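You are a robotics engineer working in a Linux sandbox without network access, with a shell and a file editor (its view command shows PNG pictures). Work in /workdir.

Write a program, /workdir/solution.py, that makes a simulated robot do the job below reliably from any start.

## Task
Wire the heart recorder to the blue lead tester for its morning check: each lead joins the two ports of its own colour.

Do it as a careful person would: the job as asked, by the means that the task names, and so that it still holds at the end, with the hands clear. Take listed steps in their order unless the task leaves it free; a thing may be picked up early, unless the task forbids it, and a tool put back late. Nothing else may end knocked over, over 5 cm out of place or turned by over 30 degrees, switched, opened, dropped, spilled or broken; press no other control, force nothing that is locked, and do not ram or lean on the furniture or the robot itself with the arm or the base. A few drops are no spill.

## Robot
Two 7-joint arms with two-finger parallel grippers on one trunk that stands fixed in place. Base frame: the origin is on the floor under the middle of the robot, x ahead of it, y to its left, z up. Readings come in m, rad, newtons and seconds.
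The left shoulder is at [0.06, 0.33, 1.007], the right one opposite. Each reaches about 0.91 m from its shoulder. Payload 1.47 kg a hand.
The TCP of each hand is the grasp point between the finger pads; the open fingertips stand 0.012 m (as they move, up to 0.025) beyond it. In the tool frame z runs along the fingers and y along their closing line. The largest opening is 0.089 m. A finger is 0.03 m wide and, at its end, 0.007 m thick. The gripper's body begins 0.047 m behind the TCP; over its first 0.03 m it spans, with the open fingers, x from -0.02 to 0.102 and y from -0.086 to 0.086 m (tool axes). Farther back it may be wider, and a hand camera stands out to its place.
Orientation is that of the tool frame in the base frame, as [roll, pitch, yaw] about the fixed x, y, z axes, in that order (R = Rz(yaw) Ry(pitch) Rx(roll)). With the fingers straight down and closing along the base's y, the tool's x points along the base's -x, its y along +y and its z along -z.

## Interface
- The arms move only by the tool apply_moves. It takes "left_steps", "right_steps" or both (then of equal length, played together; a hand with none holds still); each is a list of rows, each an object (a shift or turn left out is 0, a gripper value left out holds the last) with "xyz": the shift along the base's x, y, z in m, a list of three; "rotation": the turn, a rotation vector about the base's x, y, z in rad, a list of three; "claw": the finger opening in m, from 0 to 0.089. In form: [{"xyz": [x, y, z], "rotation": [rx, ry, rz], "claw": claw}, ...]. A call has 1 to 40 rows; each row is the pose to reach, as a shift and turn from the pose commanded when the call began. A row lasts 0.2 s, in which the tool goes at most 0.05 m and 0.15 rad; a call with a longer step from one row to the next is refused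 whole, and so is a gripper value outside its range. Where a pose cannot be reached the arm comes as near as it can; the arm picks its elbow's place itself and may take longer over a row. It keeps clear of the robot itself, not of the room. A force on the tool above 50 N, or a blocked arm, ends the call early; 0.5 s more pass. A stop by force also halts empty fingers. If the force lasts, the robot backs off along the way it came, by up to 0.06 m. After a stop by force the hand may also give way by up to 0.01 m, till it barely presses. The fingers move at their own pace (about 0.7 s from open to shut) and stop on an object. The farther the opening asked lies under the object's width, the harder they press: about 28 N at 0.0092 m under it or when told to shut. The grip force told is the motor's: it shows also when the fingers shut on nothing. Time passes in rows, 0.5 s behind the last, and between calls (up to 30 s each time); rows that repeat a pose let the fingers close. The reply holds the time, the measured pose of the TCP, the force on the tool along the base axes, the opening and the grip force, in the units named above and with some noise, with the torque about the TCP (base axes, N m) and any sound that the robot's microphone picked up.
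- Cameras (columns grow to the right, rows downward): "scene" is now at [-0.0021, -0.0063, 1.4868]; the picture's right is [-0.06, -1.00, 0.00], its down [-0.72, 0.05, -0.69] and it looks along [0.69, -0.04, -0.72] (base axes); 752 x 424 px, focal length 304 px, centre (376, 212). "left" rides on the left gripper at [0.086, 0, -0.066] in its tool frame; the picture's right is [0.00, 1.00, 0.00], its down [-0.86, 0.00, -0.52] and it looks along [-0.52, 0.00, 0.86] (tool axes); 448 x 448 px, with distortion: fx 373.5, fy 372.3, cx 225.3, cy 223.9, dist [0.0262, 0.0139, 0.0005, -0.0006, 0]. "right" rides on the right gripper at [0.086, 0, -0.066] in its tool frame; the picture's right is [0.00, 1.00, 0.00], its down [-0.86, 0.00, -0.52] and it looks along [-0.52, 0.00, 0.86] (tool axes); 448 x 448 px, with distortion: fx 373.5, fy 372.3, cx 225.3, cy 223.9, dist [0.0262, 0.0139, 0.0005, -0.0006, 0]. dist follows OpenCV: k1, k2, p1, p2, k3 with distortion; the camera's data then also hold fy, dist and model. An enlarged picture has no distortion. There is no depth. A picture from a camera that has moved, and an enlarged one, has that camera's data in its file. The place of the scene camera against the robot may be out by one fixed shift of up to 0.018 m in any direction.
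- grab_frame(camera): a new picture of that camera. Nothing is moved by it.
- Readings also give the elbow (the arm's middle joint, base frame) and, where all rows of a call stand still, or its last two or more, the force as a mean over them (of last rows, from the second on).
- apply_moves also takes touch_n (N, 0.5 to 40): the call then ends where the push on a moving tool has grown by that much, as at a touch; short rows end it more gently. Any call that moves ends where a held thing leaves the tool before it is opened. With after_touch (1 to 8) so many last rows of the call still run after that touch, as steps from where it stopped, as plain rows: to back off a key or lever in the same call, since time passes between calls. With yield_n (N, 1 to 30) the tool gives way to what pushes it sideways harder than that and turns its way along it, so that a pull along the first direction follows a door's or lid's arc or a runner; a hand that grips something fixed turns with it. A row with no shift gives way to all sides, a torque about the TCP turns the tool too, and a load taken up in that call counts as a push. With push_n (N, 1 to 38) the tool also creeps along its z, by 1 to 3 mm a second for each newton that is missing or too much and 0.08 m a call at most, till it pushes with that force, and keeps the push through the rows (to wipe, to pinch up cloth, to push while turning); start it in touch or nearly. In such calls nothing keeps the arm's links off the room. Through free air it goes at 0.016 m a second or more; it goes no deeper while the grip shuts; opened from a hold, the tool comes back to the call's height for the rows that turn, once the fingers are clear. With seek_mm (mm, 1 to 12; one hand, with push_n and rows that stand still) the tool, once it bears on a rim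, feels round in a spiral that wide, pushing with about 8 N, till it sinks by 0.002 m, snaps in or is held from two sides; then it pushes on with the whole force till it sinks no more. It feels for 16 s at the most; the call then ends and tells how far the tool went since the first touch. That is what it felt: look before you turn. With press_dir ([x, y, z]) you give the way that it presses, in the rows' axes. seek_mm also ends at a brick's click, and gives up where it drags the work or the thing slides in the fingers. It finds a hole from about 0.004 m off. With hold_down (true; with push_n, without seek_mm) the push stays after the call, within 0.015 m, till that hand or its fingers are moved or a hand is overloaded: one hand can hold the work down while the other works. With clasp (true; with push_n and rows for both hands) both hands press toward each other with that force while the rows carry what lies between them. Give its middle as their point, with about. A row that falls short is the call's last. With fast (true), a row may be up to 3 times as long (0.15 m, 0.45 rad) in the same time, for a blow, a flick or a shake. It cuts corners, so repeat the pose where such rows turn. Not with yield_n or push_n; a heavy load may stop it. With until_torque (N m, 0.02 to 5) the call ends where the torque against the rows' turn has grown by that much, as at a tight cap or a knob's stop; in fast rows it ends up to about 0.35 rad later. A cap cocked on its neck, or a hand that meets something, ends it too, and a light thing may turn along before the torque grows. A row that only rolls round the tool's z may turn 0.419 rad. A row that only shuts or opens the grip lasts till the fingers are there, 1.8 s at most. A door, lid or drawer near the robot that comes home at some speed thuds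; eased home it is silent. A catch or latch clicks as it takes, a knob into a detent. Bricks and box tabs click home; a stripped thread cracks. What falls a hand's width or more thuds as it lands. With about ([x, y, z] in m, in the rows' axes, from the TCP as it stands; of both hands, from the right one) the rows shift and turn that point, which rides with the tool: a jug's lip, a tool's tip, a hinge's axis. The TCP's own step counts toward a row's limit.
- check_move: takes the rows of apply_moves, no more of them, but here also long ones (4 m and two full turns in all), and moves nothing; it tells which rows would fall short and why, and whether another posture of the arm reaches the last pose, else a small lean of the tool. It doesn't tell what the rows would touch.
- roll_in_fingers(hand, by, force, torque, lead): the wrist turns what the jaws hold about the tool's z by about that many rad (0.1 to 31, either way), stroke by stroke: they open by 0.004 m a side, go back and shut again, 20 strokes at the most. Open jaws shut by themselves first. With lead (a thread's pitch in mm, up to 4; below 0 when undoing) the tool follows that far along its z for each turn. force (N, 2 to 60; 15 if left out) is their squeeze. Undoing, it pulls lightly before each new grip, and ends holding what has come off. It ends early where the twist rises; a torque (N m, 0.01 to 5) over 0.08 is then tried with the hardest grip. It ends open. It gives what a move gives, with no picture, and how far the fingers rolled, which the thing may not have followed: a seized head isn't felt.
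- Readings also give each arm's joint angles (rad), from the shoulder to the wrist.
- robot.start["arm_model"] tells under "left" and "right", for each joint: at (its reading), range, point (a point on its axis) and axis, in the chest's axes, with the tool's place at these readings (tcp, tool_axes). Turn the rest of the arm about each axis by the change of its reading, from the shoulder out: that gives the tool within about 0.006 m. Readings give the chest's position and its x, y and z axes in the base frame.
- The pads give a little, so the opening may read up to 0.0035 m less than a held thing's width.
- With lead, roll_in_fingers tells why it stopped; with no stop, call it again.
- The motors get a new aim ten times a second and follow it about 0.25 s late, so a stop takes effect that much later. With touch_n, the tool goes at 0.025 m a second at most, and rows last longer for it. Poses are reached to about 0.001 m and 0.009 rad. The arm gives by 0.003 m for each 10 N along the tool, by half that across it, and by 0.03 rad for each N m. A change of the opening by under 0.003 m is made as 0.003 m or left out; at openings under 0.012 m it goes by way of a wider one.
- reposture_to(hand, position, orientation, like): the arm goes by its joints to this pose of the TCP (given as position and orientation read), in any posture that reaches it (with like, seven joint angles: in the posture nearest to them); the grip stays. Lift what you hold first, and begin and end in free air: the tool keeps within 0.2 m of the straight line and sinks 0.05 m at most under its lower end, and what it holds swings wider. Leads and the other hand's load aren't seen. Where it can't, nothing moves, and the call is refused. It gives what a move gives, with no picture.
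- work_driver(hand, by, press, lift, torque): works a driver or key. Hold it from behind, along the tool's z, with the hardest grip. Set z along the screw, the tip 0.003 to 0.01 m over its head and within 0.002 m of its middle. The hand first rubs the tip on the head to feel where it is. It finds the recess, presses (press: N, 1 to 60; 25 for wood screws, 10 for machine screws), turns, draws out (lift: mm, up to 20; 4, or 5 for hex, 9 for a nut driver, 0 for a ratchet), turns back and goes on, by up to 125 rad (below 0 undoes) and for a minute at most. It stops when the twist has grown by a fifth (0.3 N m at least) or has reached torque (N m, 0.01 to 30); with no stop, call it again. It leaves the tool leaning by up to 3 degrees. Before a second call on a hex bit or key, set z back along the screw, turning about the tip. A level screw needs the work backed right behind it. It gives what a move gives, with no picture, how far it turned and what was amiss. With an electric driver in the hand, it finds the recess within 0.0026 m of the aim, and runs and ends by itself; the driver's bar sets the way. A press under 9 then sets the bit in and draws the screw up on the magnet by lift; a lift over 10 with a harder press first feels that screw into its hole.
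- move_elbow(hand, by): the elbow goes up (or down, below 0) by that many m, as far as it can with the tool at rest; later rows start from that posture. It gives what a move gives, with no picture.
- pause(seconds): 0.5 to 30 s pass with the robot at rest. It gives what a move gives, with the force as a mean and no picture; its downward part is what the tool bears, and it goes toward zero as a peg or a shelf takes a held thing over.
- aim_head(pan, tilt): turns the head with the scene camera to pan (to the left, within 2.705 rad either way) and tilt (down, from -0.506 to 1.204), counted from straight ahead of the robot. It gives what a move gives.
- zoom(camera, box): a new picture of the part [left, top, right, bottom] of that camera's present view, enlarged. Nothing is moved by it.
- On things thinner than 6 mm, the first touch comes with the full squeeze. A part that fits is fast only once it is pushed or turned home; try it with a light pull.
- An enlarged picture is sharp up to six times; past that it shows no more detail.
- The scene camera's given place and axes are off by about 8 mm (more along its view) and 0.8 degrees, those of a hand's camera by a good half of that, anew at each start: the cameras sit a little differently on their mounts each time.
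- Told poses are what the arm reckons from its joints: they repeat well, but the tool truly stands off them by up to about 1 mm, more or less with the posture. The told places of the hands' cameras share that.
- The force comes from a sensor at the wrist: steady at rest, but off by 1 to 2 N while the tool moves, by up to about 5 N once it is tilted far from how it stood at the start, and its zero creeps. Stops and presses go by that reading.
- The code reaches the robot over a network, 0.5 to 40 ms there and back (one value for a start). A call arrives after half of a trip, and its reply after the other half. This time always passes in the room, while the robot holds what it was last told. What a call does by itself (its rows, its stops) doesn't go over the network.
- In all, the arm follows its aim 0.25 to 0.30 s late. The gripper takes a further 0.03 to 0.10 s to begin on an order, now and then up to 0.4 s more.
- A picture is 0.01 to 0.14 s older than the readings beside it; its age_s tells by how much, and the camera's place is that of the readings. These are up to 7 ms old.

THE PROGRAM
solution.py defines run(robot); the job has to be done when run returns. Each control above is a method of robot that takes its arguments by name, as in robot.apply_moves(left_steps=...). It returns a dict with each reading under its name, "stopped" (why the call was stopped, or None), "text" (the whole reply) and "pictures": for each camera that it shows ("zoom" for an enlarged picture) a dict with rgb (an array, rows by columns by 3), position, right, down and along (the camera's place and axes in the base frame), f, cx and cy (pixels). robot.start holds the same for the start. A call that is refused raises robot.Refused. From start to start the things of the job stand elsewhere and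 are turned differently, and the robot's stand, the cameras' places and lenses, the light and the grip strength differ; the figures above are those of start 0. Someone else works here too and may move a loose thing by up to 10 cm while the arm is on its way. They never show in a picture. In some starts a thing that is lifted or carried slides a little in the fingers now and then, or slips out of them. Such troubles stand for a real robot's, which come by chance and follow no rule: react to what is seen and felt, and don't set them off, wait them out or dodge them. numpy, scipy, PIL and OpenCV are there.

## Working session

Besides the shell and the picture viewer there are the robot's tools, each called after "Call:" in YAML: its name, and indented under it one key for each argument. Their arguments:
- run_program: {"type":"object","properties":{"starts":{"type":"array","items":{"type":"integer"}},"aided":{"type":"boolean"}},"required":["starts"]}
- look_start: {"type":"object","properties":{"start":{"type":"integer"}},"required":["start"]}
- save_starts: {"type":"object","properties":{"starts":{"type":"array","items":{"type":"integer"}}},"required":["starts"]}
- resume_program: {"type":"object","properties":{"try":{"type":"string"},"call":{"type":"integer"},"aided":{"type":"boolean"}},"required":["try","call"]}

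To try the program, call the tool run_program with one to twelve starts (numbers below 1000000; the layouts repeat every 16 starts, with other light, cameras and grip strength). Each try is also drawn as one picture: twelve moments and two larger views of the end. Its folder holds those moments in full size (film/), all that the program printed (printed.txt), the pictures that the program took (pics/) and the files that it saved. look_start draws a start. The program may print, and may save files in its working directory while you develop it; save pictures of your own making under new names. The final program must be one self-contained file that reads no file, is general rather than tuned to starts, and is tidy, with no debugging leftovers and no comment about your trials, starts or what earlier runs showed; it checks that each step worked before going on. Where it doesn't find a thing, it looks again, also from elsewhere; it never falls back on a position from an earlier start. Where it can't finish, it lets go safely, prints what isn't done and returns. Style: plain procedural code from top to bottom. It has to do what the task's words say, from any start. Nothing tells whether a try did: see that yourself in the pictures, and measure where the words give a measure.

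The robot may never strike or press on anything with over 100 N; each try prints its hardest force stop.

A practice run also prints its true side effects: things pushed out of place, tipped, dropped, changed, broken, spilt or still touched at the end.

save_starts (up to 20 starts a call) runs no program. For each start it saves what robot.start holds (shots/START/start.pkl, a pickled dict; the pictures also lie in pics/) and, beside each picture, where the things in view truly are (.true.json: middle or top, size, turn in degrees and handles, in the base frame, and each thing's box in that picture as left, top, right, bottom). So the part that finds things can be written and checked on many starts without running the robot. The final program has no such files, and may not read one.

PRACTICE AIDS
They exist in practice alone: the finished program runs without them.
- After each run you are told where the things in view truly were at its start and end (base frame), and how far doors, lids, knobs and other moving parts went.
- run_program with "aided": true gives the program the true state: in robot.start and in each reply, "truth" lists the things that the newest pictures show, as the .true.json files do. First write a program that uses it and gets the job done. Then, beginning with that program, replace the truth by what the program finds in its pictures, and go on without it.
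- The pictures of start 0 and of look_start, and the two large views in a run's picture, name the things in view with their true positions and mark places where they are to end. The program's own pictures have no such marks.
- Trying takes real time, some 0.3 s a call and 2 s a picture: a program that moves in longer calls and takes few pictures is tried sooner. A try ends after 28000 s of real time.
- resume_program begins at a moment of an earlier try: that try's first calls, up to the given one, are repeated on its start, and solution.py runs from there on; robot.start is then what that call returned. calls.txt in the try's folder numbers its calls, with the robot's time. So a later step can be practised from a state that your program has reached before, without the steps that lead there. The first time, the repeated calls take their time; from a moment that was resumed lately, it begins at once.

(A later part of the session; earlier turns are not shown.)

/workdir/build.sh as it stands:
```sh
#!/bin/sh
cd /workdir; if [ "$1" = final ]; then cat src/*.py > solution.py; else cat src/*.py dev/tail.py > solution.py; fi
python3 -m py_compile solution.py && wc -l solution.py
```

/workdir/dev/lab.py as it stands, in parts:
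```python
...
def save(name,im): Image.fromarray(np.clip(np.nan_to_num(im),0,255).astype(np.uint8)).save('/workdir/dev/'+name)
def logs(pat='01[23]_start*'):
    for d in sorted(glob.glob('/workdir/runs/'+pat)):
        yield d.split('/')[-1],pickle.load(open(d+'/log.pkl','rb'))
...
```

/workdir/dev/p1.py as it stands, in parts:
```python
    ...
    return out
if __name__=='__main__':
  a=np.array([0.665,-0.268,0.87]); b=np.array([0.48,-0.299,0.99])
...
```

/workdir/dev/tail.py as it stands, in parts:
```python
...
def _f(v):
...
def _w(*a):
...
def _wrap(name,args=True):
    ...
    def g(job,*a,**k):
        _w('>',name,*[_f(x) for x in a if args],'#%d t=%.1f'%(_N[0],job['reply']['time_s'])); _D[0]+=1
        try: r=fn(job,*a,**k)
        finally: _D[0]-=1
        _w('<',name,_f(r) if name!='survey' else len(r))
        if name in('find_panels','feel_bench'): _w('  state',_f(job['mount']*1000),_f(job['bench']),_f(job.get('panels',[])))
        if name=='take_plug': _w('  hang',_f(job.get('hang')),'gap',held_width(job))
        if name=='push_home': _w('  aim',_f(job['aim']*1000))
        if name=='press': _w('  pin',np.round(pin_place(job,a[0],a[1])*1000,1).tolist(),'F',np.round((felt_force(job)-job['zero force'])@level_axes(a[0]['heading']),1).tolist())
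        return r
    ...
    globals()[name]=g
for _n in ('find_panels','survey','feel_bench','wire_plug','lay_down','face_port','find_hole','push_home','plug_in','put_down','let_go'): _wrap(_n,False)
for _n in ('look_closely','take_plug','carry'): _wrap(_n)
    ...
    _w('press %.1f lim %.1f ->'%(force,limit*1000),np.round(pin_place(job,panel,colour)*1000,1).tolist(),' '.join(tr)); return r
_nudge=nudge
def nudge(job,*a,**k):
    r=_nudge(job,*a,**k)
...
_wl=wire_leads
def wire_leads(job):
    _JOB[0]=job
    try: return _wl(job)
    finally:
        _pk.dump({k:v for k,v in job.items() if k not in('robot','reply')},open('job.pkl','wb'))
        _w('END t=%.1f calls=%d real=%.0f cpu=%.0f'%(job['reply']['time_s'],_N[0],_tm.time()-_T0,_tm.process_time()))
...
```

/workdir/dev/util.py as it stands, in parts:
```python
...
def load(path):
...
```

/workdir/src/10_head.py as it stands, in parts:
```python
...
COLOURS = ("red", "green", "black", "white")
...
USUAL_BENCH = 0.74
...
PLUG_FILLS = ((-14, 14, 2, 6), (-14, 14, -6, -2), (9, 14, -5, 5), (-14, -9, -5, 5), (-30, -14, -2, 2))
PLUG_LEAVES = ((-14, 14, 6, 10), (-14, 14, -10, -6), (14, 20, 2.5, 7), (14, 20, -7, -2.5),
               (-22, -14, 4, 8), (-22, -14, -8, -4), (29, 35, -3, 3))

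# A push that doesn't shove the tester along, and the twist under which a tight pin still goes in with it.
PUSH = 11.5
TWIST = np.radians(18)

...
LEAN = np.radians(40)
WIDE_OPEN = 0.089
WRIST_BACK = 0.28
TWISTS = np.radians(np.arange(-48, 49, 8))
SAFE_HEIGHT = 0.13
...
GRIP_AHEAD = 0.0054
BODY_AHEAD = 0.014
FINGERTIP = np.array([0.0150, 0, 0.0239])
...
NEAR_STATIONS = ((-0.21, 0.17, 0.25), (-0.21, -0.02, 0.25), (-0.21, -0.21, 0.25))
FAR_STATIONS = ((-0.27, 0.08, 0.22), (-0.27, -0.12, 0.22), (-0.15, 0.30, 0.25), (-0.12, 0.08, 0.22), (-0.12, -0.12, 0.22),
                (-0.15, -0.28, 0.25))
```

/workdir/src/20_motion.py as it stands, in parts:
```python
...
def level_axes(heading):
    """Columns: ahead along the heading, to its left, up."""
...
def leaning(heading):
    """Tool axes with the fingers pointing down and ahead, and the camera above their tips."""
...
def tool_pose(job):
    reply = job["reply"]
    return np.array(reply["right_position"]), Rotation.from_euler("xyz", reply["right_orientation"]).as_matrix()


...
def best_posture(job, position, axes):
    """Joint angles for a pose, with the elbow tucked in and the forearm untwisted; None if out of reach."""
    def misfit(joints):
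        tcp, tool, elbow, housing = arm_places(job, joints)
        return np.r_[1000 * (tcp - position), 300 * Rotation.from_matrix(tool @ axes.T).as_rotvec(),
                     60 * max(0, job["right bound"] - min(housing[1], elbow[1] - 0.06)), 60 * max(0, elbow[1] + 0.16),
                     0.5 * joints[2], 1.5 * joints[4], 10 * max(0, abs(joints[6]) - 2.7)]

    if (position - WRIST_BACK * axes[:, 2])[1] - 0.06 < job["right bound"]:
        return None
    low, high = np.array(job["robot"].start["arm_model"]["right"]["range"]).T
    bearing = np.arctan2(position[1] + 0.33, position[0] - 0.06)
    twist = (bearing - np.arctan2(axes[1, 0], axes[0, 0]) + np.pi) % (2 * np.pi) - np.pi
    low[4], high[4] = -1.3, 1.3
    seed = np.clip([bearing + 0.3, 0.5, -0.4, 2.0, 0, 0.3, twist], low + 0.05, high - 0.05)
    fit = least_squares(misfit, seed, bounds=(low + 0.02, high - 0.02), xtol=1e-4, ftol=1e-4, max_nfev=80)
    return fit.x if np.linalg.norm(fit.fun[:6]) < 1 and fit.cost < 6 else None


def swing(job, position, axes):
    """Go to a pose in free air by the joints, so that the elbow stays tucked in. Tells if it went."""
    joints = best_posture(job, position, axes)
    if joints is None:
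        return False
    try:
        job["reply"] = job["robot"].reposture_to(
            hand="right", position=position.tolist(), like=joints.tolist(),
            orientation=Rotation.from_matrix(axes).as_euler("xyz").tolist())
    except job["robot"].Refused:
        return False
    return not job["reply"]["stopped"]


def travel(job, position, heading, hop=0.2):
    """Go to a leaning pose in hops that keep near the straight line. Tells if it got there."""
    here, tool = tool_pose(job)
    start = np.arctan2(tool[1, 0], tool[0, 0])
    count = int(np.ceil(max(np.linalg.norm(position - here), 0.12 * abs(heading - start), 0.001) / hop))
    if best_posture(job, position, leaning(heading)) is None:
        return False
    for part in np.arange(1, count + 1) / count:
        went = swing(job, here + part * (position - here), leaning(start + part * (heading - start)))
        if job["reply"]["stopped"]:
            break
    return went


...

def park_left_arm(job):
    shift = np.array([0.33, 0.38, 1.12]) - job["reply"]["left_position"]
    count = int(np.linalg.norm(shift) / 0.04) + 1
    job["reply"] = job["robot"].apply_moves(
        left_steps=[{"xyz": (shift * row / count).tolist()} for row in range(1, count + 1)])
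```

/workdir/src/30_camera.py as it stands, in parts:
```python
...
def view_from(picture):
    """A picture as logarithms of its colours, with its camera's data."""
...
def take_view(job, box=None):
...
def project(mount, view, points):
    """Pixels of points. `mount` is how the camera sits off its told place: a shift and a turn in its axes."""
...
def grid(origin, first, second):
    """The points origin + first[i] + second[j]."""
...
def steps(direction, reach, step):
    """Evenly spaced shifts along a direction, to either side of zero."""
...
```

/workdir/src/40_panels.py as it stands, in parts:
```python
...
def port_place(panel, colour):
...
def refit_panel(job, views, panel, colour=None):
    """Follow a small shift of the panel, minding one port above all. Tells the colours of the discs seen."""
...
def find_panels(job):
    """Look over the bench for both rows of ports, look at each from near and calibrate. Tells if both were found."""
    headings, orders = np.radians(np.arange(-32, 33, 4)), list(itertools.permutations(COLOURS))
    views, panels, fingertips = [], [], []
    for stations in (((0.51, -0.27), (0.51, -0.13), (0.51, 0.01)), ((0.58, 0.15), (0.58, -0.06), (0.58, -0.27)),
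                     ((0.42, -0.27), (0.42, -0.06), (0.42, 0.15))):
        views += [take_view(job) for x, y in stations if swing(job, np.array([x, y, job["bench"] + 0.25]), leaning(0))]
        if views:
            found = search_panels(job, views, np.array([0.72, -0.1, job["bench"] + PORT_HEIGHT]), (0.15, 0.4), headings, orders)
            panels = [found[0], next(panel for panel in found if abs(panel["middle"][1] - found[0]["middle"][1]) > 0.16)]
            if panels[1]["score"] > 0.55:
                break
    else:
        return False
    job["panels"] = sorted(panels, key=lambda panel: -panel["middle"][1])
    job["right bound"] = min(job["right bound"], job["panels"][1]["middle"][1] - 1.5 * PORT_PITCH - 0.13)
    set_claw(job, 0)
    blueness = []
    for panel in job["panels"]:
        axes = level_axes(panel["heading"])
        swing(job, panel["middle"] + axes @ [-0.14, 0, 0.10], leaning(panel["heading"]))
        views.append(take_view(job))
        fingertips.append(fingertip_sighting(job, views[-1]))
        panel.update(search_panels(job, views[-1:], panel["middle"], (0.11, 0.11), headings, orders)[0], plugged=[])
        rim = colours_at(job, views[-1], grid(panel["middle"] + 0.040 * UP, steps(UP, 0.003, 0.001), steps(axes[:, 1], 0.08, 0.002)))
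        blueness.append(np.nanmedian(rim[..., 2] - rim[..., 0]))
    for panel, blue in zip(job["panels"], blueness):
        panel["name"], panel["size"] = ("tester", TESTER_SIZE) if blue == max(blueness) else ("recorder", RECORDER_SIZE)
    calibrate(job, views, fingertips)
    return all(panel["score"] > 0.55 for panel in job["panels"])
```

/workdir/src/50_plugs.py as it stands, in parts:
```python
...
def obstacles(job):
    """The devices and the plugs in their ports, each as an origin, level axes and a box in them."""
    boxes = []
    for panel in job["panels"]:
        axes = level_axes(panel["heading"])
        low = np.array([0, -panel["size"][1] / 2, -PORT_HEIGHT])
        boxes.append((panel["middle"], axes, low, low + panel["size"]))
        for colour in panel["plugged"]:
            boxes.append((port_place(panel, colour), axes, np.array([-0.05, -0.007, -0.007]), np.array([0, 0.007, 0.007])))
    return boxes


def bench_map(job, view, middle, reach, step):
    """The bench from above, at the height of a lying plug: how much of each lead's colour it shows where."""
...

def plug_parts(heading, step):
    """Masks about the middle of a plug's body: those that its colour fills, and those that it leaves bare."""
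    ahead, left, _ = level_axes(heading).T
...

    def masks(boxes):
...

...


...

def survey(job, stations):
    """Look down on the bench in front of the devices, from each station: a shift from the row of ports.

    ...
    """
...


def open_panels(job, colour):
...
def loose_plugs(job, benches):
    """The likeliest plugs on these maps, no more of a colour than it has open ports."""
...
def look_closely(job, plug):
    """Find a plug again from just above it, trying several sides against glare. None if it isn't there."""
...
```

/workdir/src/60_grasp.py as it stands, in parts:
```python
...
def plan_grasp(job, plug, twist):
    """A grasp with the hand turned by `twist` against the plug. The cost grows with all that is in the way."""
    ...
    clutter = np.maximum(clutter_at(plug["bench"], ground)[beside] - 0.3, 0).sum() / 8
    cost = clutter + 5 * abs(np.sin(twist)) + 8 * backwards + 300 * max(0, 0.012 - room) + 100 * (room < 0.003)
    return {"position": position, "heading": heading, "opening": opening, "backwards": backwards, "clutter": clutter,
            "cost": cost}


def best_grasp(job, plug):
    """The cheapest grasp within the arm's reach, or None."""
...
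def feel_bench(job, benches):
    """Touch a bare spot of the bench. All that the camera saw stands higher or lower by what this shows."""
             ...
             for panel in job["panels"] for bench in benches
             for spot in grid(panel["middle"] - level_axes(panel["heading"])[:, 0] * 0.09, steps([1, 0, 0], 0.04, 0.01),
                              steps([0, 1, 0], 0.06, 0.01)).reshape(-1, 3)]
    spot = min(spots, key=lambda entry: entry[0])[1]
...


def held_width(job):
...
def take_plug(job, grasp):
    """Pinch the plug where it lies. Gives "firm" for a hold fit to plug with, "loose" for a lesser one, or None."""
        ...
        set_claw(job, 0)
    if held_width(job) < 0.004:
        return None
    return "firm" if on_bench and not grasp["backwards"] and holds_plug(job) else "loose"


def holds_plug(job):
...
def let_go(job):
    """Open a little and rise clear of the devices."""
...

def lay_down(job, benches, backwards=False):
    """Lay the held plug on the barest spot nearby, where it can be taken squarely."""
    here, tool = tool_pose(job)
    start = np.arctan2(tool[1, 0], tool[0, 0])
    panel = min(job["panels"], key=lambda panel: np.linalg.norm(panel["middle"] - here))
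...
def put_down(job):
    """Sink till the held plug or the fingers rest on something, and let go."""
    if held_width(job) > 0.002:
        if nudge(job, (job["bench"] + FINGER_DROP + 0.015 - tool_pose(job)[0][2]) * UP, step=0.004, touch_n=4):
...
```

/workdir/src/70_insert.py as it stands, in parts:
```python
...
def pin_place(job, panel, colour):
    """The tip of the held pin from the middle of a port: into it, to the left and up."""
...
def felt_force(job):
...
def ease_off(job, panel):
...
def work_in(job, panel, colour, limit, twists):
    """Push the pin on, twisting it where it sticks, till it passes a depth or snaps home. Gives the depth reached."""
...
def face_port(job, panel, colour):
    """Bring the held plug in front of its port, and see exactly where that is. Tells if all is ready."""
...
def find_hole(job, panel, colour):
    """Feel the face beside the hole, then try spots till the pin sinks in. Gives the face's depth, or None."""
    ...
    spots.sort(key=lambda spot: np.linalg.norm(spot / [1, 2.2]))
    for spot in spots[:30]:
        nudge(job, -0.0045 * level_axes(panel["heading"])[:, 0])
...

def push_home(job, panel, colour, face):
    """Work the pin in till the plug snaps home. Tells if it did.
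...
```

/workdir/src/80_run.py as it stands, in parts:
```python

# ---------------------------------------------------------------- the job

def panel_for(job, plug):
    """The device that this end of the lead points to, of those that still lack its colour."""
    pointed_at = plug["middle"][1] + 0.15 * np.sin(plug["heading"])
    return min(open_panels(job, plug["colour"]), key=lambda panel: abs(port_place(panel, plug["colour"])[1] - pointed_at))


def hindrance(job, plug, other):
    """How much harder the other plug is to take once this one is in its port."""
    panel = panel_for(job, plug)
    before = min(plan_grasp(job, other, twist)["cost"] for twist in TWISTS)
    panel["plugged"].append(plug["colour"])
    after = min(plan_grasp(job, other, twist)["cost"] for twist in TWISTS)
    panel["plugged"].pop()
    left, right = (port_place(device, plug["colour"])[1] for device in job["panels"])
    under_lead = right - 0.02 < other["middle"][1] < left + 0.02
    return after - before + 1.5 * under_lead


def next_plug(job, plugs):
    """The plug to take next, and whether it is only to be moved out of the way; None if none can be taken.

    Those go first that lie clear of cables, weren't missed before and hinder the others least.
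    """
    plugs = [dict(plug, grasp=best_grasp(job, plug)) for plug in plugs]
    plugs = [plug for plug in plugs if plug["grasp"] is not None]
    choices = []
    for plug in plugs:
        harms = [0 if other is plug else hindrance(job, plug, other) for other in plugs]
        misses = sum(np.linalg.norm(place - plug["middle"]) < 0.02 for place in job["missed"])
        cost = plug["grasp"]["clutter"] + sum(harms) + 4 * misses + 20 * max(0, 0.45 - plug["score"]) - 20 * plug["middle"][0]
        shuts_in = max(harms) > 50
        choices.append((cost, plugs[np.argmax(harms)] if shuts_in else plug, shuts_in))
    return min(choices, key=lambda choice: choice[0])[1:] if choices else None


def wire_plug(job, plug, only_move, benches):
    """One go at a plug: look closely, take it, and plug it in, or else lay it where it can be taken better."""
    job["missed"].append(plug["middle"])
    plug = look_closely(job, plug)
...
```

```bash
cd /workdir && cp -r src src_v1 && python3 - <<'E'
import re
def sub(f,a,b):
    s=open(f).read(); assert s.count(a)==1,(f,a,s.count(a)); open(f,'w').write(s.replace(a,b))
f='src/20_motion.py'
sub(f,'''    """Joint angles for a pose, with the elbow tucked in and the forearm untwisted; None if out of reach."""''',
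'''    """Joint angles for a pose, with the elbow tucked in and the forearm untwisted; None if out of reach.

    The second joint keeps its sign, so that the elbow never swings out on the way between two such postures.
    """''')
sub(f,'''0.5 * joints[2], 1.5 * joints[4]''','''2 * (joints[1] * np.sin(joints[2]) + 0.2), 1.5 * joints[4]''')
sub(f,'''    low[4], high[4] = -1.3, 1.3
    seed = np.clip([bearing + 0.3, 0.5, -0.4, 2.0''','''    low[1], low[4], high[4] = 0.1, -1.3, 1.3
    seed = np.clip([bearing + 0.8, 0.5, -0.8, 2.0''')
sub(f,'''def swing(job, position, axes):
    """Go to a pose in free air by the joints, so that the elbow stays tucked in. Tells if it went."""
    joints = best_posture(job, position, axes)
    if joints is None:
        return False
''','''def swing(job, position, axes, flipped=False):
    """Go to a pose in free air by the joints. Flipped is the same posture with the shoulder turned over. Tells if it went."""
    joints = best_posture(job, position, axes)
    if joints is None:
        return False
    if flipped:
        joints[:3] = joints[0] - np.pi, -joints[1], joints[2] + np.pi
''')
sub(f,'0.12 * abs(heading - start)','0.2 * abs(heading - start)')
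sub(f,'''def park_left_arm(job):
''','''def ready_arms(job):
    """Park the left arm. Turn the right shoulder over into its working posture, far from the wall on the right."""
''')
sub(f,'''for row in range(1, count + 1)])
''','''for row in range(1, count + 1)])
    for flipped in (job["reply"]["right_joint angles"][1] < 0, False):
        swing(job, np.array([0.50, 0.08, 1.02]), leaning(0), flipped)
''')
f='src/40_panels.py'
sub(f,'''(((0.51, -0.27), (0.51, -0.13), (0.51, 0.01)), ((0.58, 0.15), (0.58, -0.06), (0.58, -0.27)),
                     ((0.42, -0.27), (0.42, -0.06), (0.42, 0.15))):
        views += [take_view(job) for x, y in stations if swing(job, np.array([x, y, job["bench"] + 0.25]), leaning(0))]''',
'''(((0.51, 0.01), (0.51, -0.13), (0.51, -0.27)), ((0.58, -0.27), (0.58, -0.06), (0.58, 0.15)),
                     ((0.44, 0.15), (0.44, -0.06), (0.44, -0.27))):
        views += [take_view(job) for x, y in stations if travel(job, np.array([x, y, job["bench"] + 0.25]), 0)]''')
sub(f,'''    for panel in job["panels"]:
        axes = level_axes(panel["heading"])
        swing(job, panel["middle"] + axes @ [-0.14, 0, 0.10], leaning(panel["heading"]))''','''    for panel in job["panels"]:
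        axes = level_axes(panel["heading"])
        travel(job, panel["middle"] + axes @ [-0.14, 0, 0.10], panel["heading"])''')
f='src/10_head.py'
sub(f,'BODY_AHEAD = 0.014','BODY_AHEAD = 0.011')
sub(f,'''               (-22, -14, 4, 8), (-22, -14, -8, -4), (29, 35, -3, 3))
''','''               (-22, -14, 4, 8), (-22, -14, -8, -4), (29, 35, -3, 3))
# The same for a stretch of cable.
CABLE_FILLS = ((-14, 0, -1.2, 1.2), (0, 14, -1.2, 1.2))
CABLE_LEAVES = ((-14, 14, 3.5, 6.5), (-14, 14, -6.5, -3.5))
''')
f='src/50_plugs.py'
s=open(f).read()
a=s.index('def plug_parts'); b=s.index('def survey')
s=s[:a]+'''def patch_masks(patches, heading, step):
    """A mask for each of these patches about a point of a map, turned to a heading."""
    ahead, left, _ = level_axes(heading).T
    points = grid(0, steps([1, 0, 0], 0.036, step), steps([0, 1, 0], 0.036, step))
    along, across = points @ ahead, points @ left
    rear, front, right, left = np.array(patches).T[..., None, None] / 1000
    depth = np.minimum.reduce([along - rear, front - along, across - right, left - across])
    inside = np.clip(depth / step + 0.5, 0, 1).astype(np.float32)
    return inside / inside.sum((1, 2), keepdims=True)


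def find_shapes(bench, colours, fills, leaves, count):
    """Things on a map of the bench that fill some patches and leave others bare: colour, middle, heading and a score up to 1."""
    headings = np.radians(np.arange(-180, 180, 5))
    parts = [(patch_masks(fills, heading, bench["step"]), patch_masks(leaves, heading, bench["step"])) for heading in headings]
    found = []
    for colour in colours:
        share = bench["shares"][..., COLOURS.index(colour)]
        fits = np.array([cv2.filter2D(share, -1, filled.mean(0) - bare.mean(0)) for filled, bare in parts])
        for _ in range(count):
            turn, i, j = np.unravel_index(fits.argmax(), fits.shape)
            if fits.max() < 0.15:
                break
            distance = np.linalg.norm(bench["points"] - bench["points"][i, j], axis=-1)
            turns = (turn + np.arange(-3, 4)) % len(headings)
            weights = np.maximum(fits[turns][:, distance < 0.004] / fits.max() - 0.8, 0)
            weights /= weights.sum()
            patch = cv2.getRectSubPix(share, parts[0][0].shape[1:], (float(j), float(i)))
            filled, bare = (np.tensordot(masks, patch, 2) for masks in parts[turn])
            found.append({"colour": colour, "middle": weights.sum(0) @ bench["points"][distance < 0.004],
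                          "heading": headings[turn] + weights.sum(1) @ np.radians(np.arange(-15, 16, 5)),
                          "score": (filled.min() - bare.max()) / (0.3 + 0.7 * filled.max()), "bench": bench})
            if not bench["seen"][distance < 0.019].all():
                found[-1]["score"] /= 2
            fits[:, distance < 0.02] = 0
    return [thing for thing in found if thing["score"] > 0.1]


def find_plugs(bench, colours):
    """The plugs on a map of the bench, each with the middle of its body and the heading of its pin."""
    return find_shapes(bench, colours, PLUG_FILLS, PLUG_LEAVES, 6)


'''+s[b:]
open(f,'w').write(s)
E
cat > dev/c2.py <<'E'
from lab import *
import json
def loadview(d,n):
    j=json.load(open('%s/pics/%03d_right.json'%(d,n))); j['rgb']=np.array(Image.open('%s/pics/%03d_right.png'%(d,n)).convert('RGB')); return view_from(j)
if __name__=='__main__':
  d='/workdir/runs/'+sys.argv[1]; job=pickle.load(open(d+'/job.pkl','rb')); ims=[]
  for n in map(int,sys.argv[2:]):
    v=loadview(d,n); b=bench_map(job,v,v['position']+[0.08,0,0],(0.16,0.24),0.0015); t=time.time()
    C=find_shapes(b,COLOURS,CABLE_FILLS,CABLE_LEAVES,25); print(time.time()-t)
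    im=cv2.resize((np.exp(v['log'])-6).astype(np.uint8),None,fx=1.5,fy=1.5)
    for c in C:
        if c['score']>0.35:
            a=level_axes(c['heading'])[:,0]*0.006; p,q=[tuple((project(job['mount'],v,c['middle']+s*a)*1.5).astype(int)) for s in(-1,1)]
            cv2.line(im,p,q,{'red':(255,128,0),'green':(0,255,255),'black':(255,0,255),'white':(0,0,255)}[c['colour']],2); cv2.putText(im,'%d'%(c['score']*10),p,0,0.4,(255,255,0),1)
    ims.append(im)
  save('a.png',np.hstack(ims))
E
cd dev && python3 c2.py 015_start2 563 565 567
```

```text
0.912956953048706
0.939664363861084
0.8586883544921875
```

View /workdir/dev/a.png

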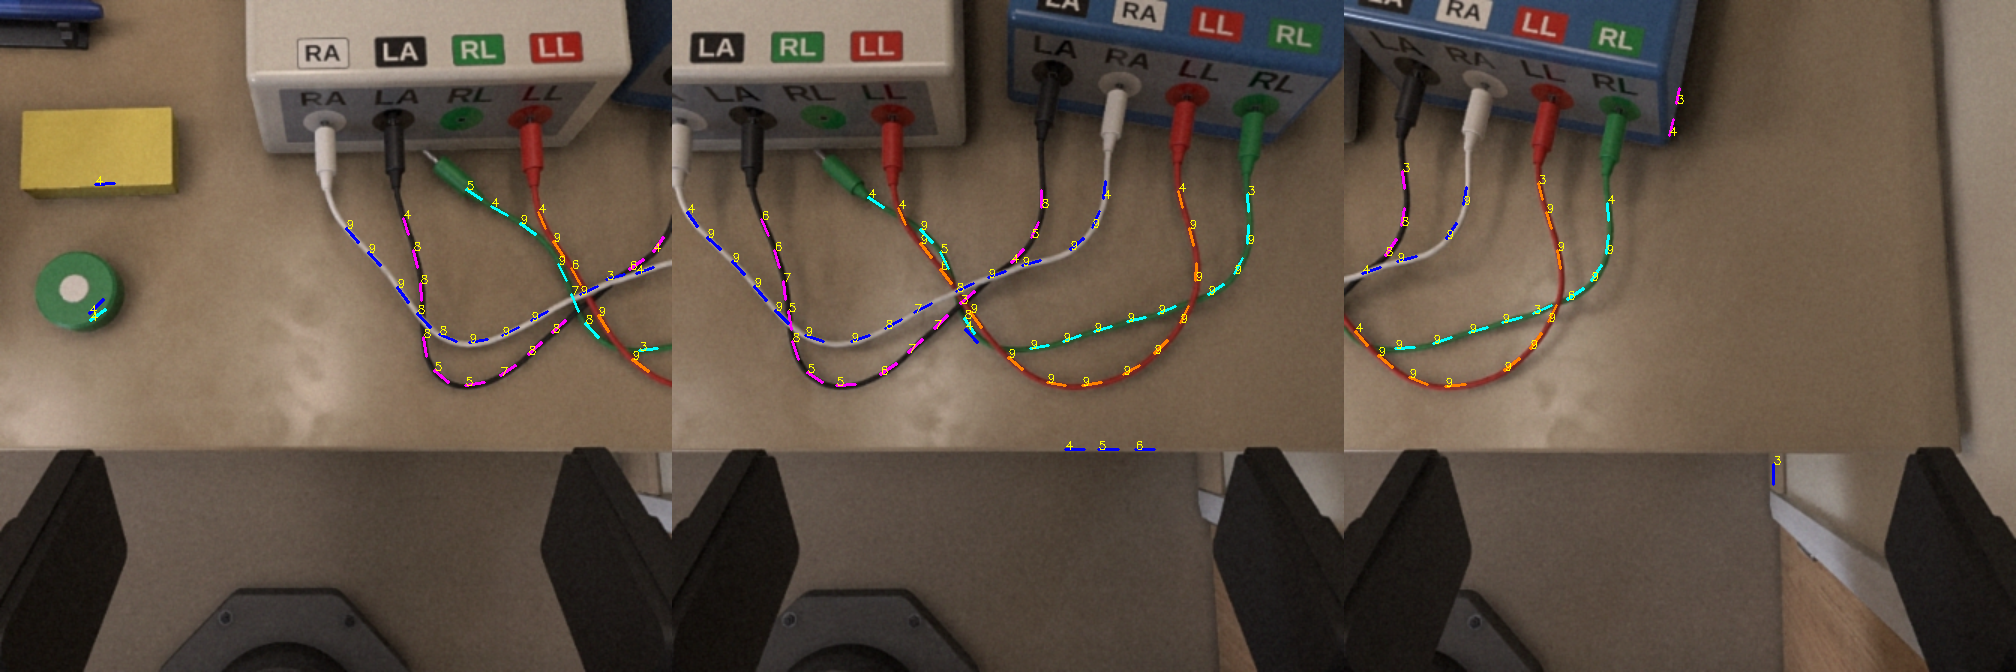

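```bash
cd /workdir && python3 - <<'E'
def sub(f,a,b):
    s=open(f).read(); assert s.count(a)==1,(f,a,s.count(a)); open(f,'w').write(s.replace(a,b))
f='src/60_grasp.py'
sub(f,'''    cost = clutter + 5 * abs(np.sin(twist)) + 8 * backwards + 300 * max(0, 0.012 - room) + 100 * (room < 0.003)
    return {"position": position, "heading": heading, "opening": opening, "backwards": backwards, "clutter": clutter,
            "cost": cost}''','''    square = np.cos(twist) > 0.9
    cost = clutter + 5 * abs(np.sin(twist)) + 4 * (not square) + 6 * backwards + 300 * max(0, 0.012 - room) + 100 * (room < 0.003)
    return {"position": position, "heading": heading, "opening": opening, "backwards": backwards, "square": square,
            "clutter": clutter, "cost": cost}''')
sub(f,'''    if held_width(job) < 0.004:
        return None
    return "firm" if on_bench and not grasp["backwards"] and holds_plug(job) else "loose"''','''    if held_width(job) < EMPTY_GAP:
        return None
    return "firm" if on_bench and grasp["square"] and holds_plug(job) else "loose"''')
sub(f,'''def lay_down(job, benches, backwards=False):
    """Lay the held plug on the barest spot nearby, where it can be taken squarely."""
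    here, tool = tool_pose(job)
''','''def lay_down(job, benches, backwards=False, aside=0):
    """Lay what is held on the barest spot nearby, or so far to the left, where a plug can be taken squarely."""
    here, tool = tool_pose(job)
    here[1] += aside
''')
sub(f,'if held_width(job) > 0.002:','if held_width(job) > EMPTY_GAP:')
sub(f,'steps([1, 0, 0], 0.04, 0.01),\n                 steps([0, 1, 0], 0.16, 0.01))','steps([1, 0, 0], 0.02, 0.01),\n                 steps([0, 1, 0], 0.16, 0.01))')
sub(f,'[:120]]','[:80]]')
f='src/10_head.py'
sub(f,'WIDE_OPEN = 0.089\n','WIDE_OPEN = 0.089\nEMPTY_GAP = 0.001\n')
f='src/70_insert.py'
sub(f,'spots[:30]','spots[:11]')
s=open(f).read(); a=s.index('def push_home')
s=s[:a]+'''def push_home(job, panel, colour):
    """Work a plug that its port already holds on till it snaps home. Tells if it did.

    For that the hand takes it deeper and farther back, clear of the face.
    """
    for lower in (0.009, 0, 0):
        if not job["snapped"]:
            regrip(job, panel, [min(0.002 - pin_place(job, panel, colour)[0], -0.004), 0, -lower])
            work_in(job, panel, colour, 0.0125, 6)
        if not job["snapped"]:
            ease_off(job, panel)
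            refit_panel(job, [take_view(job)], panel)
    return job["snapped"]


def plug_in(job, panel, colour):
    """Put the held plug into its port and let go. Where it doesn't go in, back off with it. Tells if it is in."""
    if not face_port(job, panel, colour):
        return False
    job["snapped"] = False
    face = find_hole(job, panel, colour)
    if face is None or work_in(job, panel, colour, face + 0.006, 3) < face + 0.0045:
        nudge(job, -0.03 * level_axes(panel["heading"])[:, 0], step=0.004)
        return False
    job["aim"] = (job["aim"] + pin_place(job, panel, colour)[1:]) / 2
    panel["plugged"][colour] = push_home(job, panel, colour)
    ease_off(job, panel)
    let_go(job)
    return True
'''
open(f,'w').write(s)
sub('src/40_panels.py','plugged=[]','plugged={}')
open('src/80_run.py','w').write('''

# ---------------------------------------------------------------- the job

def panel_for(job, plug):
    """The device that this end of the lead points to, of those that still lack its colour."""
    pointed_at = plug["middle"][1] + 0.15 * np.sin(plug["heading"])
    return min(open_panels(job, plug["colour"]), key=lambda panel: abs(port_place(panel, plug["colour"])[1] - pointed_at))


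def misses_at(job, place):
    return sum(np.linalg.norm(tried - place) < 0.015 for tried in job["tried"])


def hindrance(job, plug, other):
    """How much harder the other plug is to take once this one is in its port."""
    panel = panel_for(job, plug)
    before = min(plan_grasp(job, other, twist)["cost"] for twist in TWISTS)
    panel["plugged"][plug["colour"]] = True
    after = min(plan_grasp(job, other, twist)["cost"] for twist in TWISTS)
    del panel["plugged"][plug["colour"]]
    left, right = (port_place(device, plug["colour"])[1] for device in job["panels"])
    under_lead = right - 0.02 < other["middle"][1] < left + 0.02
    return after - before + 1.5 * under_lead


def next_plug(job, plugs):
    """The plug to see to next, and how: "plug" it in, "move" it out of the way or "pull" it free by its cable.

    One device is wired before the other, since moving one end of a lead shifts its loose end. Those
    plugs go first that lie clear of cables, weren't missed before and hinder the others least.
    """
    choices = []
    for plug in plugs:
        grasp, misses = best_grasp(job, plug), misses_at(job, plug["middle"])
        cost = 6 * misses + 40 * max(0, 0.45 - plug["score"]) - 20 * plug["middle"][0] - 25 * bool(panel_for(job, plug)["plugged"])
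        harms = [0 if other is plug else hindrance(job, plug, other) for other in plugs]
        if grasp is None or misses % 3 == 2:
            choices.append((cost, plug, "pull"))
        elif max(harms) > 50 and misses_at(job, plugs[np.argmax(harms)]["middle"]) < 2:
            choices.append((cost + 15, plugs[np.argmax(harms)], "move"))
        else:
            choices.append((cost + min(grasp["clutter"], 10) + sum(harms), plug, "plug"))
    return min(choices, key=lambda choice: choice[0])[1:]


def pull_free(job, benches, colour, end):
    """Take a lead by its cable, near its loose end, and draw it into the open. `end` is None where that isn't seen."""
    middle = np.mean([panel["middle"] for panel in job["panels"]], axis=0)
    stretches = [stretch for bench in benches for stretch in find_shapes(bench, [colour], CABLE_FILLS, CABLE_LEAVES, 20)
                 if stretch["score"] > 0.6 and stretch["middle"][0] > middle[0] - 0.17]
    if end is None and stretches:
        root = next((port_place(panel, colour) for panel in job["panels"] if colour in panel["plugged"]), middle)
        end = max((stretch["middle"] for stretch in stretches), key=lambda place: np.linalg.norm(place - root))
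    choices = []
    for stretch in stretches:
        toward = end - stretch["middle"]
        stretch["heading"] += np.pi * (toward @ level_axes(stretch["heading"])[:, 0] < 0)
        grasp = best_grasp(job, stretch) if np.linalg.norm(toward) < 0.16 else None
        if grasp is not None:
            choices.append((grasp["cost"] + 100 * np.linalg.norm(toward) + 6 * misses_at(job, grasp["position"]), grasp))
    if not choices:
        return
    grasp = min(choices, key=lambda choice: choice[0])[1]
    job["tried"].append(grasp["position"])
    if take_plug(job, grasp) is None:
        let_go(job)
    else:
        lay_down(job, benches, aside=0.04 * np.sign(grasp["position"][1] - end[1] + 0.1 * (middle[1] - end[1])))


def wire_plug(job, benches, plug, only_move):
    """One go at a plug: look closely, take it, and plug it in, or else lay it where it can be taken better."""
    plug = look_closely(job, plug)
    grasp = plug and best_grasp(job, plug)
    if grasp is None:
        return
    hold = take_plug(job, grasp)
    if hold == "firm" and not only_move and plug_in(job, panel_for(job, plug), plug["colour"]):
        return
    if hold is not None and held_width(job) > EMPTY_GAP:
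        lay_down(job, benches, grasp["backwards"])
    else:
        let_go(job)


def wire_leads(job):
    """Look, see to one plug and look again, till every port has its plug."""
    for turn in range(30):
        benches = survey(job, NEAR_STATIONS)
        colours = [colour for colour in COLOURS if open_panels(job, colour)]
        if not colours:
            return
        plugs = loose_plugs(job, benches)
        if all(misses_at(job, plug["middle"]) > 0 for plug in plugs):
            benches += survey(job, FAR_STATIONS)
            plugs = loose_plugs(job, benches)
        if not plugs:
            pull_free(job, benches, colours[turn % len(colours)], None)
            continue
        plug, action = next_plug(job, plugs)
        job["tried"].append(plug["middle"])
        if action == "pull":
            pull_free(job, benches, plug["colour"], plug["middle"])
        else:
            wire_plug(job, benches, plug, action == "move")


def report(job):
    left_over = [f"the {colour} lead isn't {'snapped home ' * (colour in panel['plugged'])}in the {panel['name']}"
                 for panel in job["panels"] for colour in COLOURS if not panel["plugged"].get(colour)]
    print("Not done: " + "; ".join(left_over) + "." if left_over else "Done: each lead joins the two ports of its colour.")


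def run(robot):
    job = {"robot": robot, "reply": robot.start, "right bound": -0.40, "mount": np.zeros(6), "bench": USUAL_BENCH,
           "aim": np.zeros(2), "tried": [], "snapped": False}
    ready_arms(job)
    if not find_panels(job):
        print("Not done: the two rows of ports weren't found, and no lead is plugged in.")
    elif not feel_bench(job, survey(job, NEAR_STATIONS)):
        print("Not done: the bench wasn't felt where it was seen, and no lead is plugged in.")
    else:
        try:
            wire_leads(job)
        except robot.Refused as refusal:
            print("A move was refused:", refusal)
            put_down(job)
        report(job)
''')
f='dev/tail.py'
sub(f,"'face_port','find_hole','push_home','plug_in','put_down','let_go')","'face_port','find_hole','push_home','plug_in','put_down','let_go','pull_free')")
sub(f,"        if name=='push_home': _w('  aim',_f(job['aim']*1000))\n","        if name=='plug_in': _w('  aim',_f(job['aim']*1000),'joints',np.round(job['reply']['right_joint angles'],2).tolist())\n")
sub(f,"_nudge=nudge\n","""_twist=twist
def twist(job,panel,colour):
    _twist(job,panel,colour); _w('twist ->',np.round(pin_place(job,panel,colour)*1000,1).tolist(),np.round((felt_force(job)-job['zero force'])@level_axes(panel['heading']),1).tolist(),held_width(job),job['snapped'])
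_regrip=regrip
def regrip(job,panel,shift):
    _regrip(job,panel,shift); _w('regrip',_f(shift),held_width(job),np.round((felt_force(job)-job['zero force'])@level_axes(panel['heading']),1).tolist())
_nudge=nudge
""")
sub(f,"try: return _wl(job)\n","try: return _wl(job)\n")
E
cat > dev/sum.py <<'E'
import sys,re,glob
# one line for each go at a plug
for d in sys.argv[1:]:
  for f in sorted(glob.glob('/workdir/runs/%s*/log.txt'%d),key=lambda f:(f.split('/')[-2][:3],int(f.split('start')[1].split('/')[0]))):
    print('==',f.split('/')[-2]); cur=None; probes=0; h='0'
    for l in open(f):
        s=l.strip()
        g=lambda k:(re.search(k+r':(\[[^\]]*\]|[^,}]*)',s) or [0,'?'])[1]
        if s.startswith('= next_plug'):
            cur=['%-5s'%g('colour'),'%.3f,%.3f'%tuple(eval(g('middle'))[:2]),s.split()[-1][:-1].upper() if not s.endswith('plug]') else '']; probes=0
        elif s.startswith('> wire_plug') or s.startswith('> pull_free'):
            cur=cur or ['UNSEEN']; cur.append(s.split()[2]); h=None
        elif s.startswith('< survey') and s.split()[2] not in '3': print('     survey',s.split()[2])
        elif s.startswith('< look_closely'): cur.append('nolook' if 'None' in s else 's'+g('score')[1:4]); h=g('heading')
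        elif s.startswith('> take_plug'): cur.append(('h%d tw%.0f'%(float(h)*57.3,((float(g('heading'))-float(h))*57.3+180)%360-180) if h else g('position'))+' c%.0f/%.0f'%(float(g('clutter')),float(g('cost'))))
        elif s.startswith('= touch_down') and cur is not None: cur.append('z'+('%.1f'%(1000*float(s.split('d=')[1])) if 'd=' in s else 'None'))
        elif s.startswith('< take_plug'): cur.append(s.split()[2])
        elif s.startswith('hang'): cur.append('g%.1f'%(1000*float(s.split()[3])))
        elif s.startswith('< face_port') and 'False' in s: cur.append('NOFACE')
        elif s.startswith('< carry') and 'False' in s: cur.append('NOCARRY')
        elif s.startswith('press 3.5'): probes+=1
        elif s.startswith('< find_hole'): cur.append('p%d f%s'%(probes-1,'None' if 'None' in s else '%.1f'%(1000*float(s.split()[2]))))
        elif re.match(r'press (1\d|2\d|-\d)',s): cur.append('>%s'%(s.split('[')[1].split(',')[0]))
        elif s.startswith('twist'): cur.append('~%s'%(s.split('[')[1].split(',')[0]))
        elif s.startswith('regrip'): cur.append('R')
        elif 'heard: snap' in s and cur: cur.append('*')
        elif s.startswith('< push_home') and 'False' in s: cur.append('NOSNAP')
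        elif s.startswith('< plug_in'): cur.append('OK' if 'True' in s else 'FAIL')
        elif s.startswith('> lay_down'): cur.append('LAY')
        elif s.startswith('< wire_plug') or s.startswith('< pull_free'): print('  ',*cur); cur=None
        elif s.startswith('!!') or s.startswith('END') or 'Error' in s or s.startswith('Refused'): print('    ',s[:260])
    if cur: print('  ',*cur,'...')
E
./build.sh
```

```text
1049 solution.py
```

Call:
run_program:
  starts: [2,3,5,8]
  aided: true

```text
start 2: the program ran to its end; ended at 966 s after 569 calls; force stops 0; side effects: none; picture: runs/025_start2/film.png
truly, at the start (base frame, m): green lead middle [0.669, -0.386, 0.742]; green plug middle [0.669, -0.19, 0.746], turned 6.0 degrees; green plug middle [0.669, -0.582, 0.746], turned 6.0 degrees; white lead middle [0.56, -0.229, 0.742]; white plug middle [0.542, -0.034, 0.746], turned 11.0 degrees; white plug middle [0.578, -0.424, 0.746], turned 11.0 degrees; red lead middle [0.633, -0.307, 0.743]; red plug middle [0.63, -0.111, 0.746], turned 4.0 degrees; red plug middle [0.632, -0.503, 0.746], turned 5.0 degrees; black lead middle [0.622, -0.192, 0.742]; black plug middle [0.595, 0.002, 0.746], turned 14.0 degrees; black plug middle [0.649, -0.386, 0.746], turned 15.0 degrees; round tape measure middle [0.6, 0.08, 0.749], turned -90.0 degrees; rounds card middle [0.645, 0.179, 0.797], turned -180.0 degrees; thick memo pad middle [0.695, 0.073, 0.748], turned -87.0 degrees; small ward tablet middle [0.645, 0.255, 0.802], turned -180.0 degrees
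truly, at the end (base frame, m): green lead middle [0.597, -0.324, 0.758]; green plug middle [0.67, -0.2, 0.782], turned -73.0 degrees; white lead middle [0.592, -0.241, 0.765]; white plug middle [0.655, -0.118, 0.782], turned 91.0 degrees; red lead middle [0.598, -0.351, 0.764]; red plug middle [0.677, -0.242, 0.782], turned 84.0 degrees; black lead middle [0.587, -0.236, 0.759]; black plug middle [0.661, -0.159, 0.782], turned 92.0 degrees; black plug middle [0.715, -0.303, 0.782], turned -103.0 degrees; round tape measure middle [0.6, 0.08, 0.749], turned -90.0 degrees; thick memo pad middle [0.695, 0.073, 0.748], turned -87.0 degrees; rounds card middle [0.645, 0.179, 0.797], turned -180.0 degrees; heart recorder middle [0.797, -0.157, 0.783], turned -80.0 degrees; orange clipboard pen flap middle [0.587, 0.46, 0.793], turned to 90.0 degrees (shut 0.0, open 91.0); desk file holder middle [0.645, 0.22, 0.76], turned -90.0 degrees; small ward tablet middle [0.645, 0.255, 0.802], turned -180.0 degrees
truly, parts that move: orange clipboard pen flap turns from 0 (shut) to 91 (open) degrees: 90 at the start, 90 to 90 on the way, 90 at the end
Done: each lead joins the two ports of its colour.

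start 3: the program ran to its end; ended at 936 s after 560 calls; force stops 0; side effects: none; picture: runs/025_start3/film.png
truly, at the start (base frame, m): green lead middle [0.551, -0.2, 0.742]; green plug middle [0.544, -0.004, 0.746], turned 8.0 degrees; green plug middle [0.557, -0.396, 0.746], turned 8.0 degrees; white lead middle [0.582, -0.093, 0.742]; white plug middle [0.578, 0.103, 0.746], turned 7.0 degrees; white plug middle [0.585, -0.289, 0.746], turned 7.0 degrees; red lead middle [0.628, -0.075, 0.742]; red plug middle [0.626, 0.121, 0.746], turned 6.0 degrees; red plug middle [0.63, -0.271, 0.746], turned 7.0 degrees; black lead middle [0.658, -0.078, 0.742]; black plug middle [0.658, 0.118, 0.746], turned 5.0 degrees; black plug middle [0.658, -0.274, 0.746], turned 6.0 degrees; round tape measure middle [0.6, 0.23, 0.749], turned -90.0 degrees; rounds card middle [0.645, 0.328, 0.797], turned 180.0 degrees; thick memo pad middle [0.695, 0.223, 0.748], turned -87.0 degrees; small ward tablet middle [0.645, 0.405, 0.802], turned 180.0 degrees
truly, at the end (base frame, m): green lead middle [0.606, -0.134, 0.768]; green plug middle [0.677, 0.004, 0.782], turned -91.0 degrees; white lead middle [0.61, -0.055, 0.759]; white plug middle [0.682, 0.088, 0.782], turned -82.0 degrees; red lead middle [0.599, -0.116, 0.76]; red plug middle [0.675, -0.038, 0.782], turned -80.0 degrees; black lead middle [0.619, -0.077, 0.758]; black plug middle [0.679, 0.046, 0.782], turned 83.0 degrees; round tape measure middle [0.6, 0.23, 0.749], turned -90.0 degrees; thick memo pad middle [0.695, 0.223, 0.748], turned -87.0 degrees; rounds card middle [0.645, 0.328, 0.797], turned 180.0 degrees; heart recorder middle [0.811, 0.018, 0.783], turned -93.0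 degrees; desk file holder middle [0.645, 0.37, 0.76], turned -90.0 degrees; small ward tablet middle [0.645, 0.405, 0.802], turned 180.0 degrees; chart marker middle [0.791, 0.295, 0.758], turned -90.0 degrees
Done: each lead joins the two ports of its colour.

start 5: the program ran to its end; ended at 1710 s after 1077 calls; force stops 1, the hardest at 96 N; side effects: w ecg tipped; w sim tipped; w ecg on the floor; w sim on the floor; w green lead a on the floor; w green lead b on the floor; picture: runs/025_start5/film.png
truly, at the start (base frame, m): green lead middle [0.546, -0.093, 0.742]; green plug middle [0.553, 0.102, 0.746], turned 4.0 degrees; green plug middle [0.54, -0.289, 0.746], turned 4.0 degrees; white lead middle [0.578, -0.059, 0.742]; white plug middle [0.583, 0.136, 0.746], turned 4.0 degrees; white plug middle [0.573, -0.255, 0.746], turned 4.0 degrees; red lead middle [0.651, -0.21, 0.742]; red plug middle [0.614, -0.015, 0.746], turned 21.0 degrees; red plug middle [0.729, -0.389, 0.746], turned 22.0 degrees; black lead middle [0.637, -0.079, 0.743]; black plug middle [0.623, 0.117, 0.746], turned 7.0 degrees; black plug middle [0.636, -0.275, 0.746], turned 4.0 degrees; round tape measure middle [0.6, 0.23, 0.749], turned -90.0 degrees; rounds card middle [0.645, 0.329, 0.797], turned -180.0 degrees; lead tester middle [0.761, -0.214, 0.782], turned -96.0 degrees
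truly, at the end (base frame, m): green lead middle [0.261, 0.023, 0.026]; green plug middle [0.228, -0.113, 0.006], turned -158.0 degrees; white lead middle [0.382, -0.223, 0.031]; white plug middle [0.393, -0.169, 0.058], turned 3.0 degrees; red lead middle [0.359, -0.18, 0.037]; red plug middle [0.28, -0.114, 0.059], turned -15.0 degrees; black lead middle [0.379, -0.156, 0.03]; black plug middle [0.356, -0.151, 0.058], turned -8.0 degrees; round tape measure middle [0.6, 0.23, 0.749], turned -90.0 degrees; thick memo pad middle [0.694, 0.228, 0.748], turned -89.0 degrees; rounds card middle [0.645, 0.329, 0.797], turned -180.0 degrees; desk file holder middle [0.645, 0.37, 0.76], turned -90.0 degrees; small ward tablet middle [0.645, 0.405, 0.802], turned -180.0 degrees; chart marker middle [0.791, 0.295, 0.758], turned -90.0 degrees; chart marker middle [0.835, 0.295, 0.758], turned -90.0 degrees; pen rest middle [0.835, 0.295, 0.748], turned -90.0 degrees
Not done: the black lead isn't snapped home in the tester; the white lead isn't in the tester.

start 8: the program ran to its end; ended at 2458 s after 1665 calls; force stops 0; side effects: w green lead a on the floor; w green lead b on the floor; picture: runs/025_start8/film.png
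truly, at the start (base frame, m): green lead middle [0.57, -0.369, 0.742]; green plug middle [0.559, -0.174, 0.746], turned 28.0 degrees; green plug middle [0.598, -0.566, 0.746], turned 4.0 degrees; white lead middle [0.615, -0.254, 0.742]; white plug middle [0.624, -0.06, 0.746], turned 5.0 degrees; white plug middle [0.608, -0.449, 0.746], turned 2.0 degrees; red lead middle [0.639, -0.24, 0.743]; red plug middle [0.589, -0.05, 0.746], turned -167.0 degrees; red plug middle [0.667, -0.433, 0.746], turned 9.0 degrees; black lead middle [0.704, -0.347, 0.742]; black plug middle [0.709, -0.152, 0.746], turned 4.0 degrees; black plug middle [0.7, -0.543, 0.746], turned 5.0 degrees; round tape measure middle [0.65, 0.03, 0.749], turned -90.0 degrees; rounds card middle [0.695, 0.128, 0.797], turned 180.0 degrees; small ward tablet middle [0.695, 0.205, 0.802], turned 180.0 degrees; thick memo pad middle [0.745, 0.023, 0.748], turned -87.0 degrees
truly, at the end (base frame, m): green lead middle [0.392, -0.537, 0.004]; green plug middle [0.412, -0.679, 0.006], turned -63.0 degrees; white lead middle [0.649, -0.265, 0.765]; white plug middle [0.736, -0.123, 0.782], turned 95.0 degrees; red lead middle [0.616, -0.275, 0.748]; red plug middle [0.67, -0.149, 0.755], turned -85.0 degrees; black lead middle [0.645, -0.282, 0.756]; black plug middle [0.721, -0.118, 0.746], turned -39.0 degrees; round tape measure middle [0.65, 0.03, 0.749], turned -90.0 degrees; thick memo pad middle [0.745, 0.023, 0.748], turned -87.0 degrees; heart recorder middle [0.873, -0.175, 0.783], turned -86.0 degrees; lead tester middle [0.766, -0.423, 0.782], turned -86.0 degrees; rounds card middle [0.695, 0.128, 0.797], turned 180.0 degrees; chart marker middle [0.841, 0.095, 0.758], turned -90.0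 degrees; desk file holder middle [0.695, 0.17, 0.76], turned -90.0 degrees; small ward tablet middle [0.695, 0.205, 0.802], turned 180.0 degrees
truly, parts that move: orange clipboard pen flap turns from 0 (shut) to 91 (open) degrees: 90 at the start, 90 to 90 on the way, 90 at the end
Not done: the red lead isn't in the recorder; the green lead isn't in the recorder; the black lead isn't snapped home in the recorder; the red lead isn't in the tester; the green lead isn't in the tester.
```

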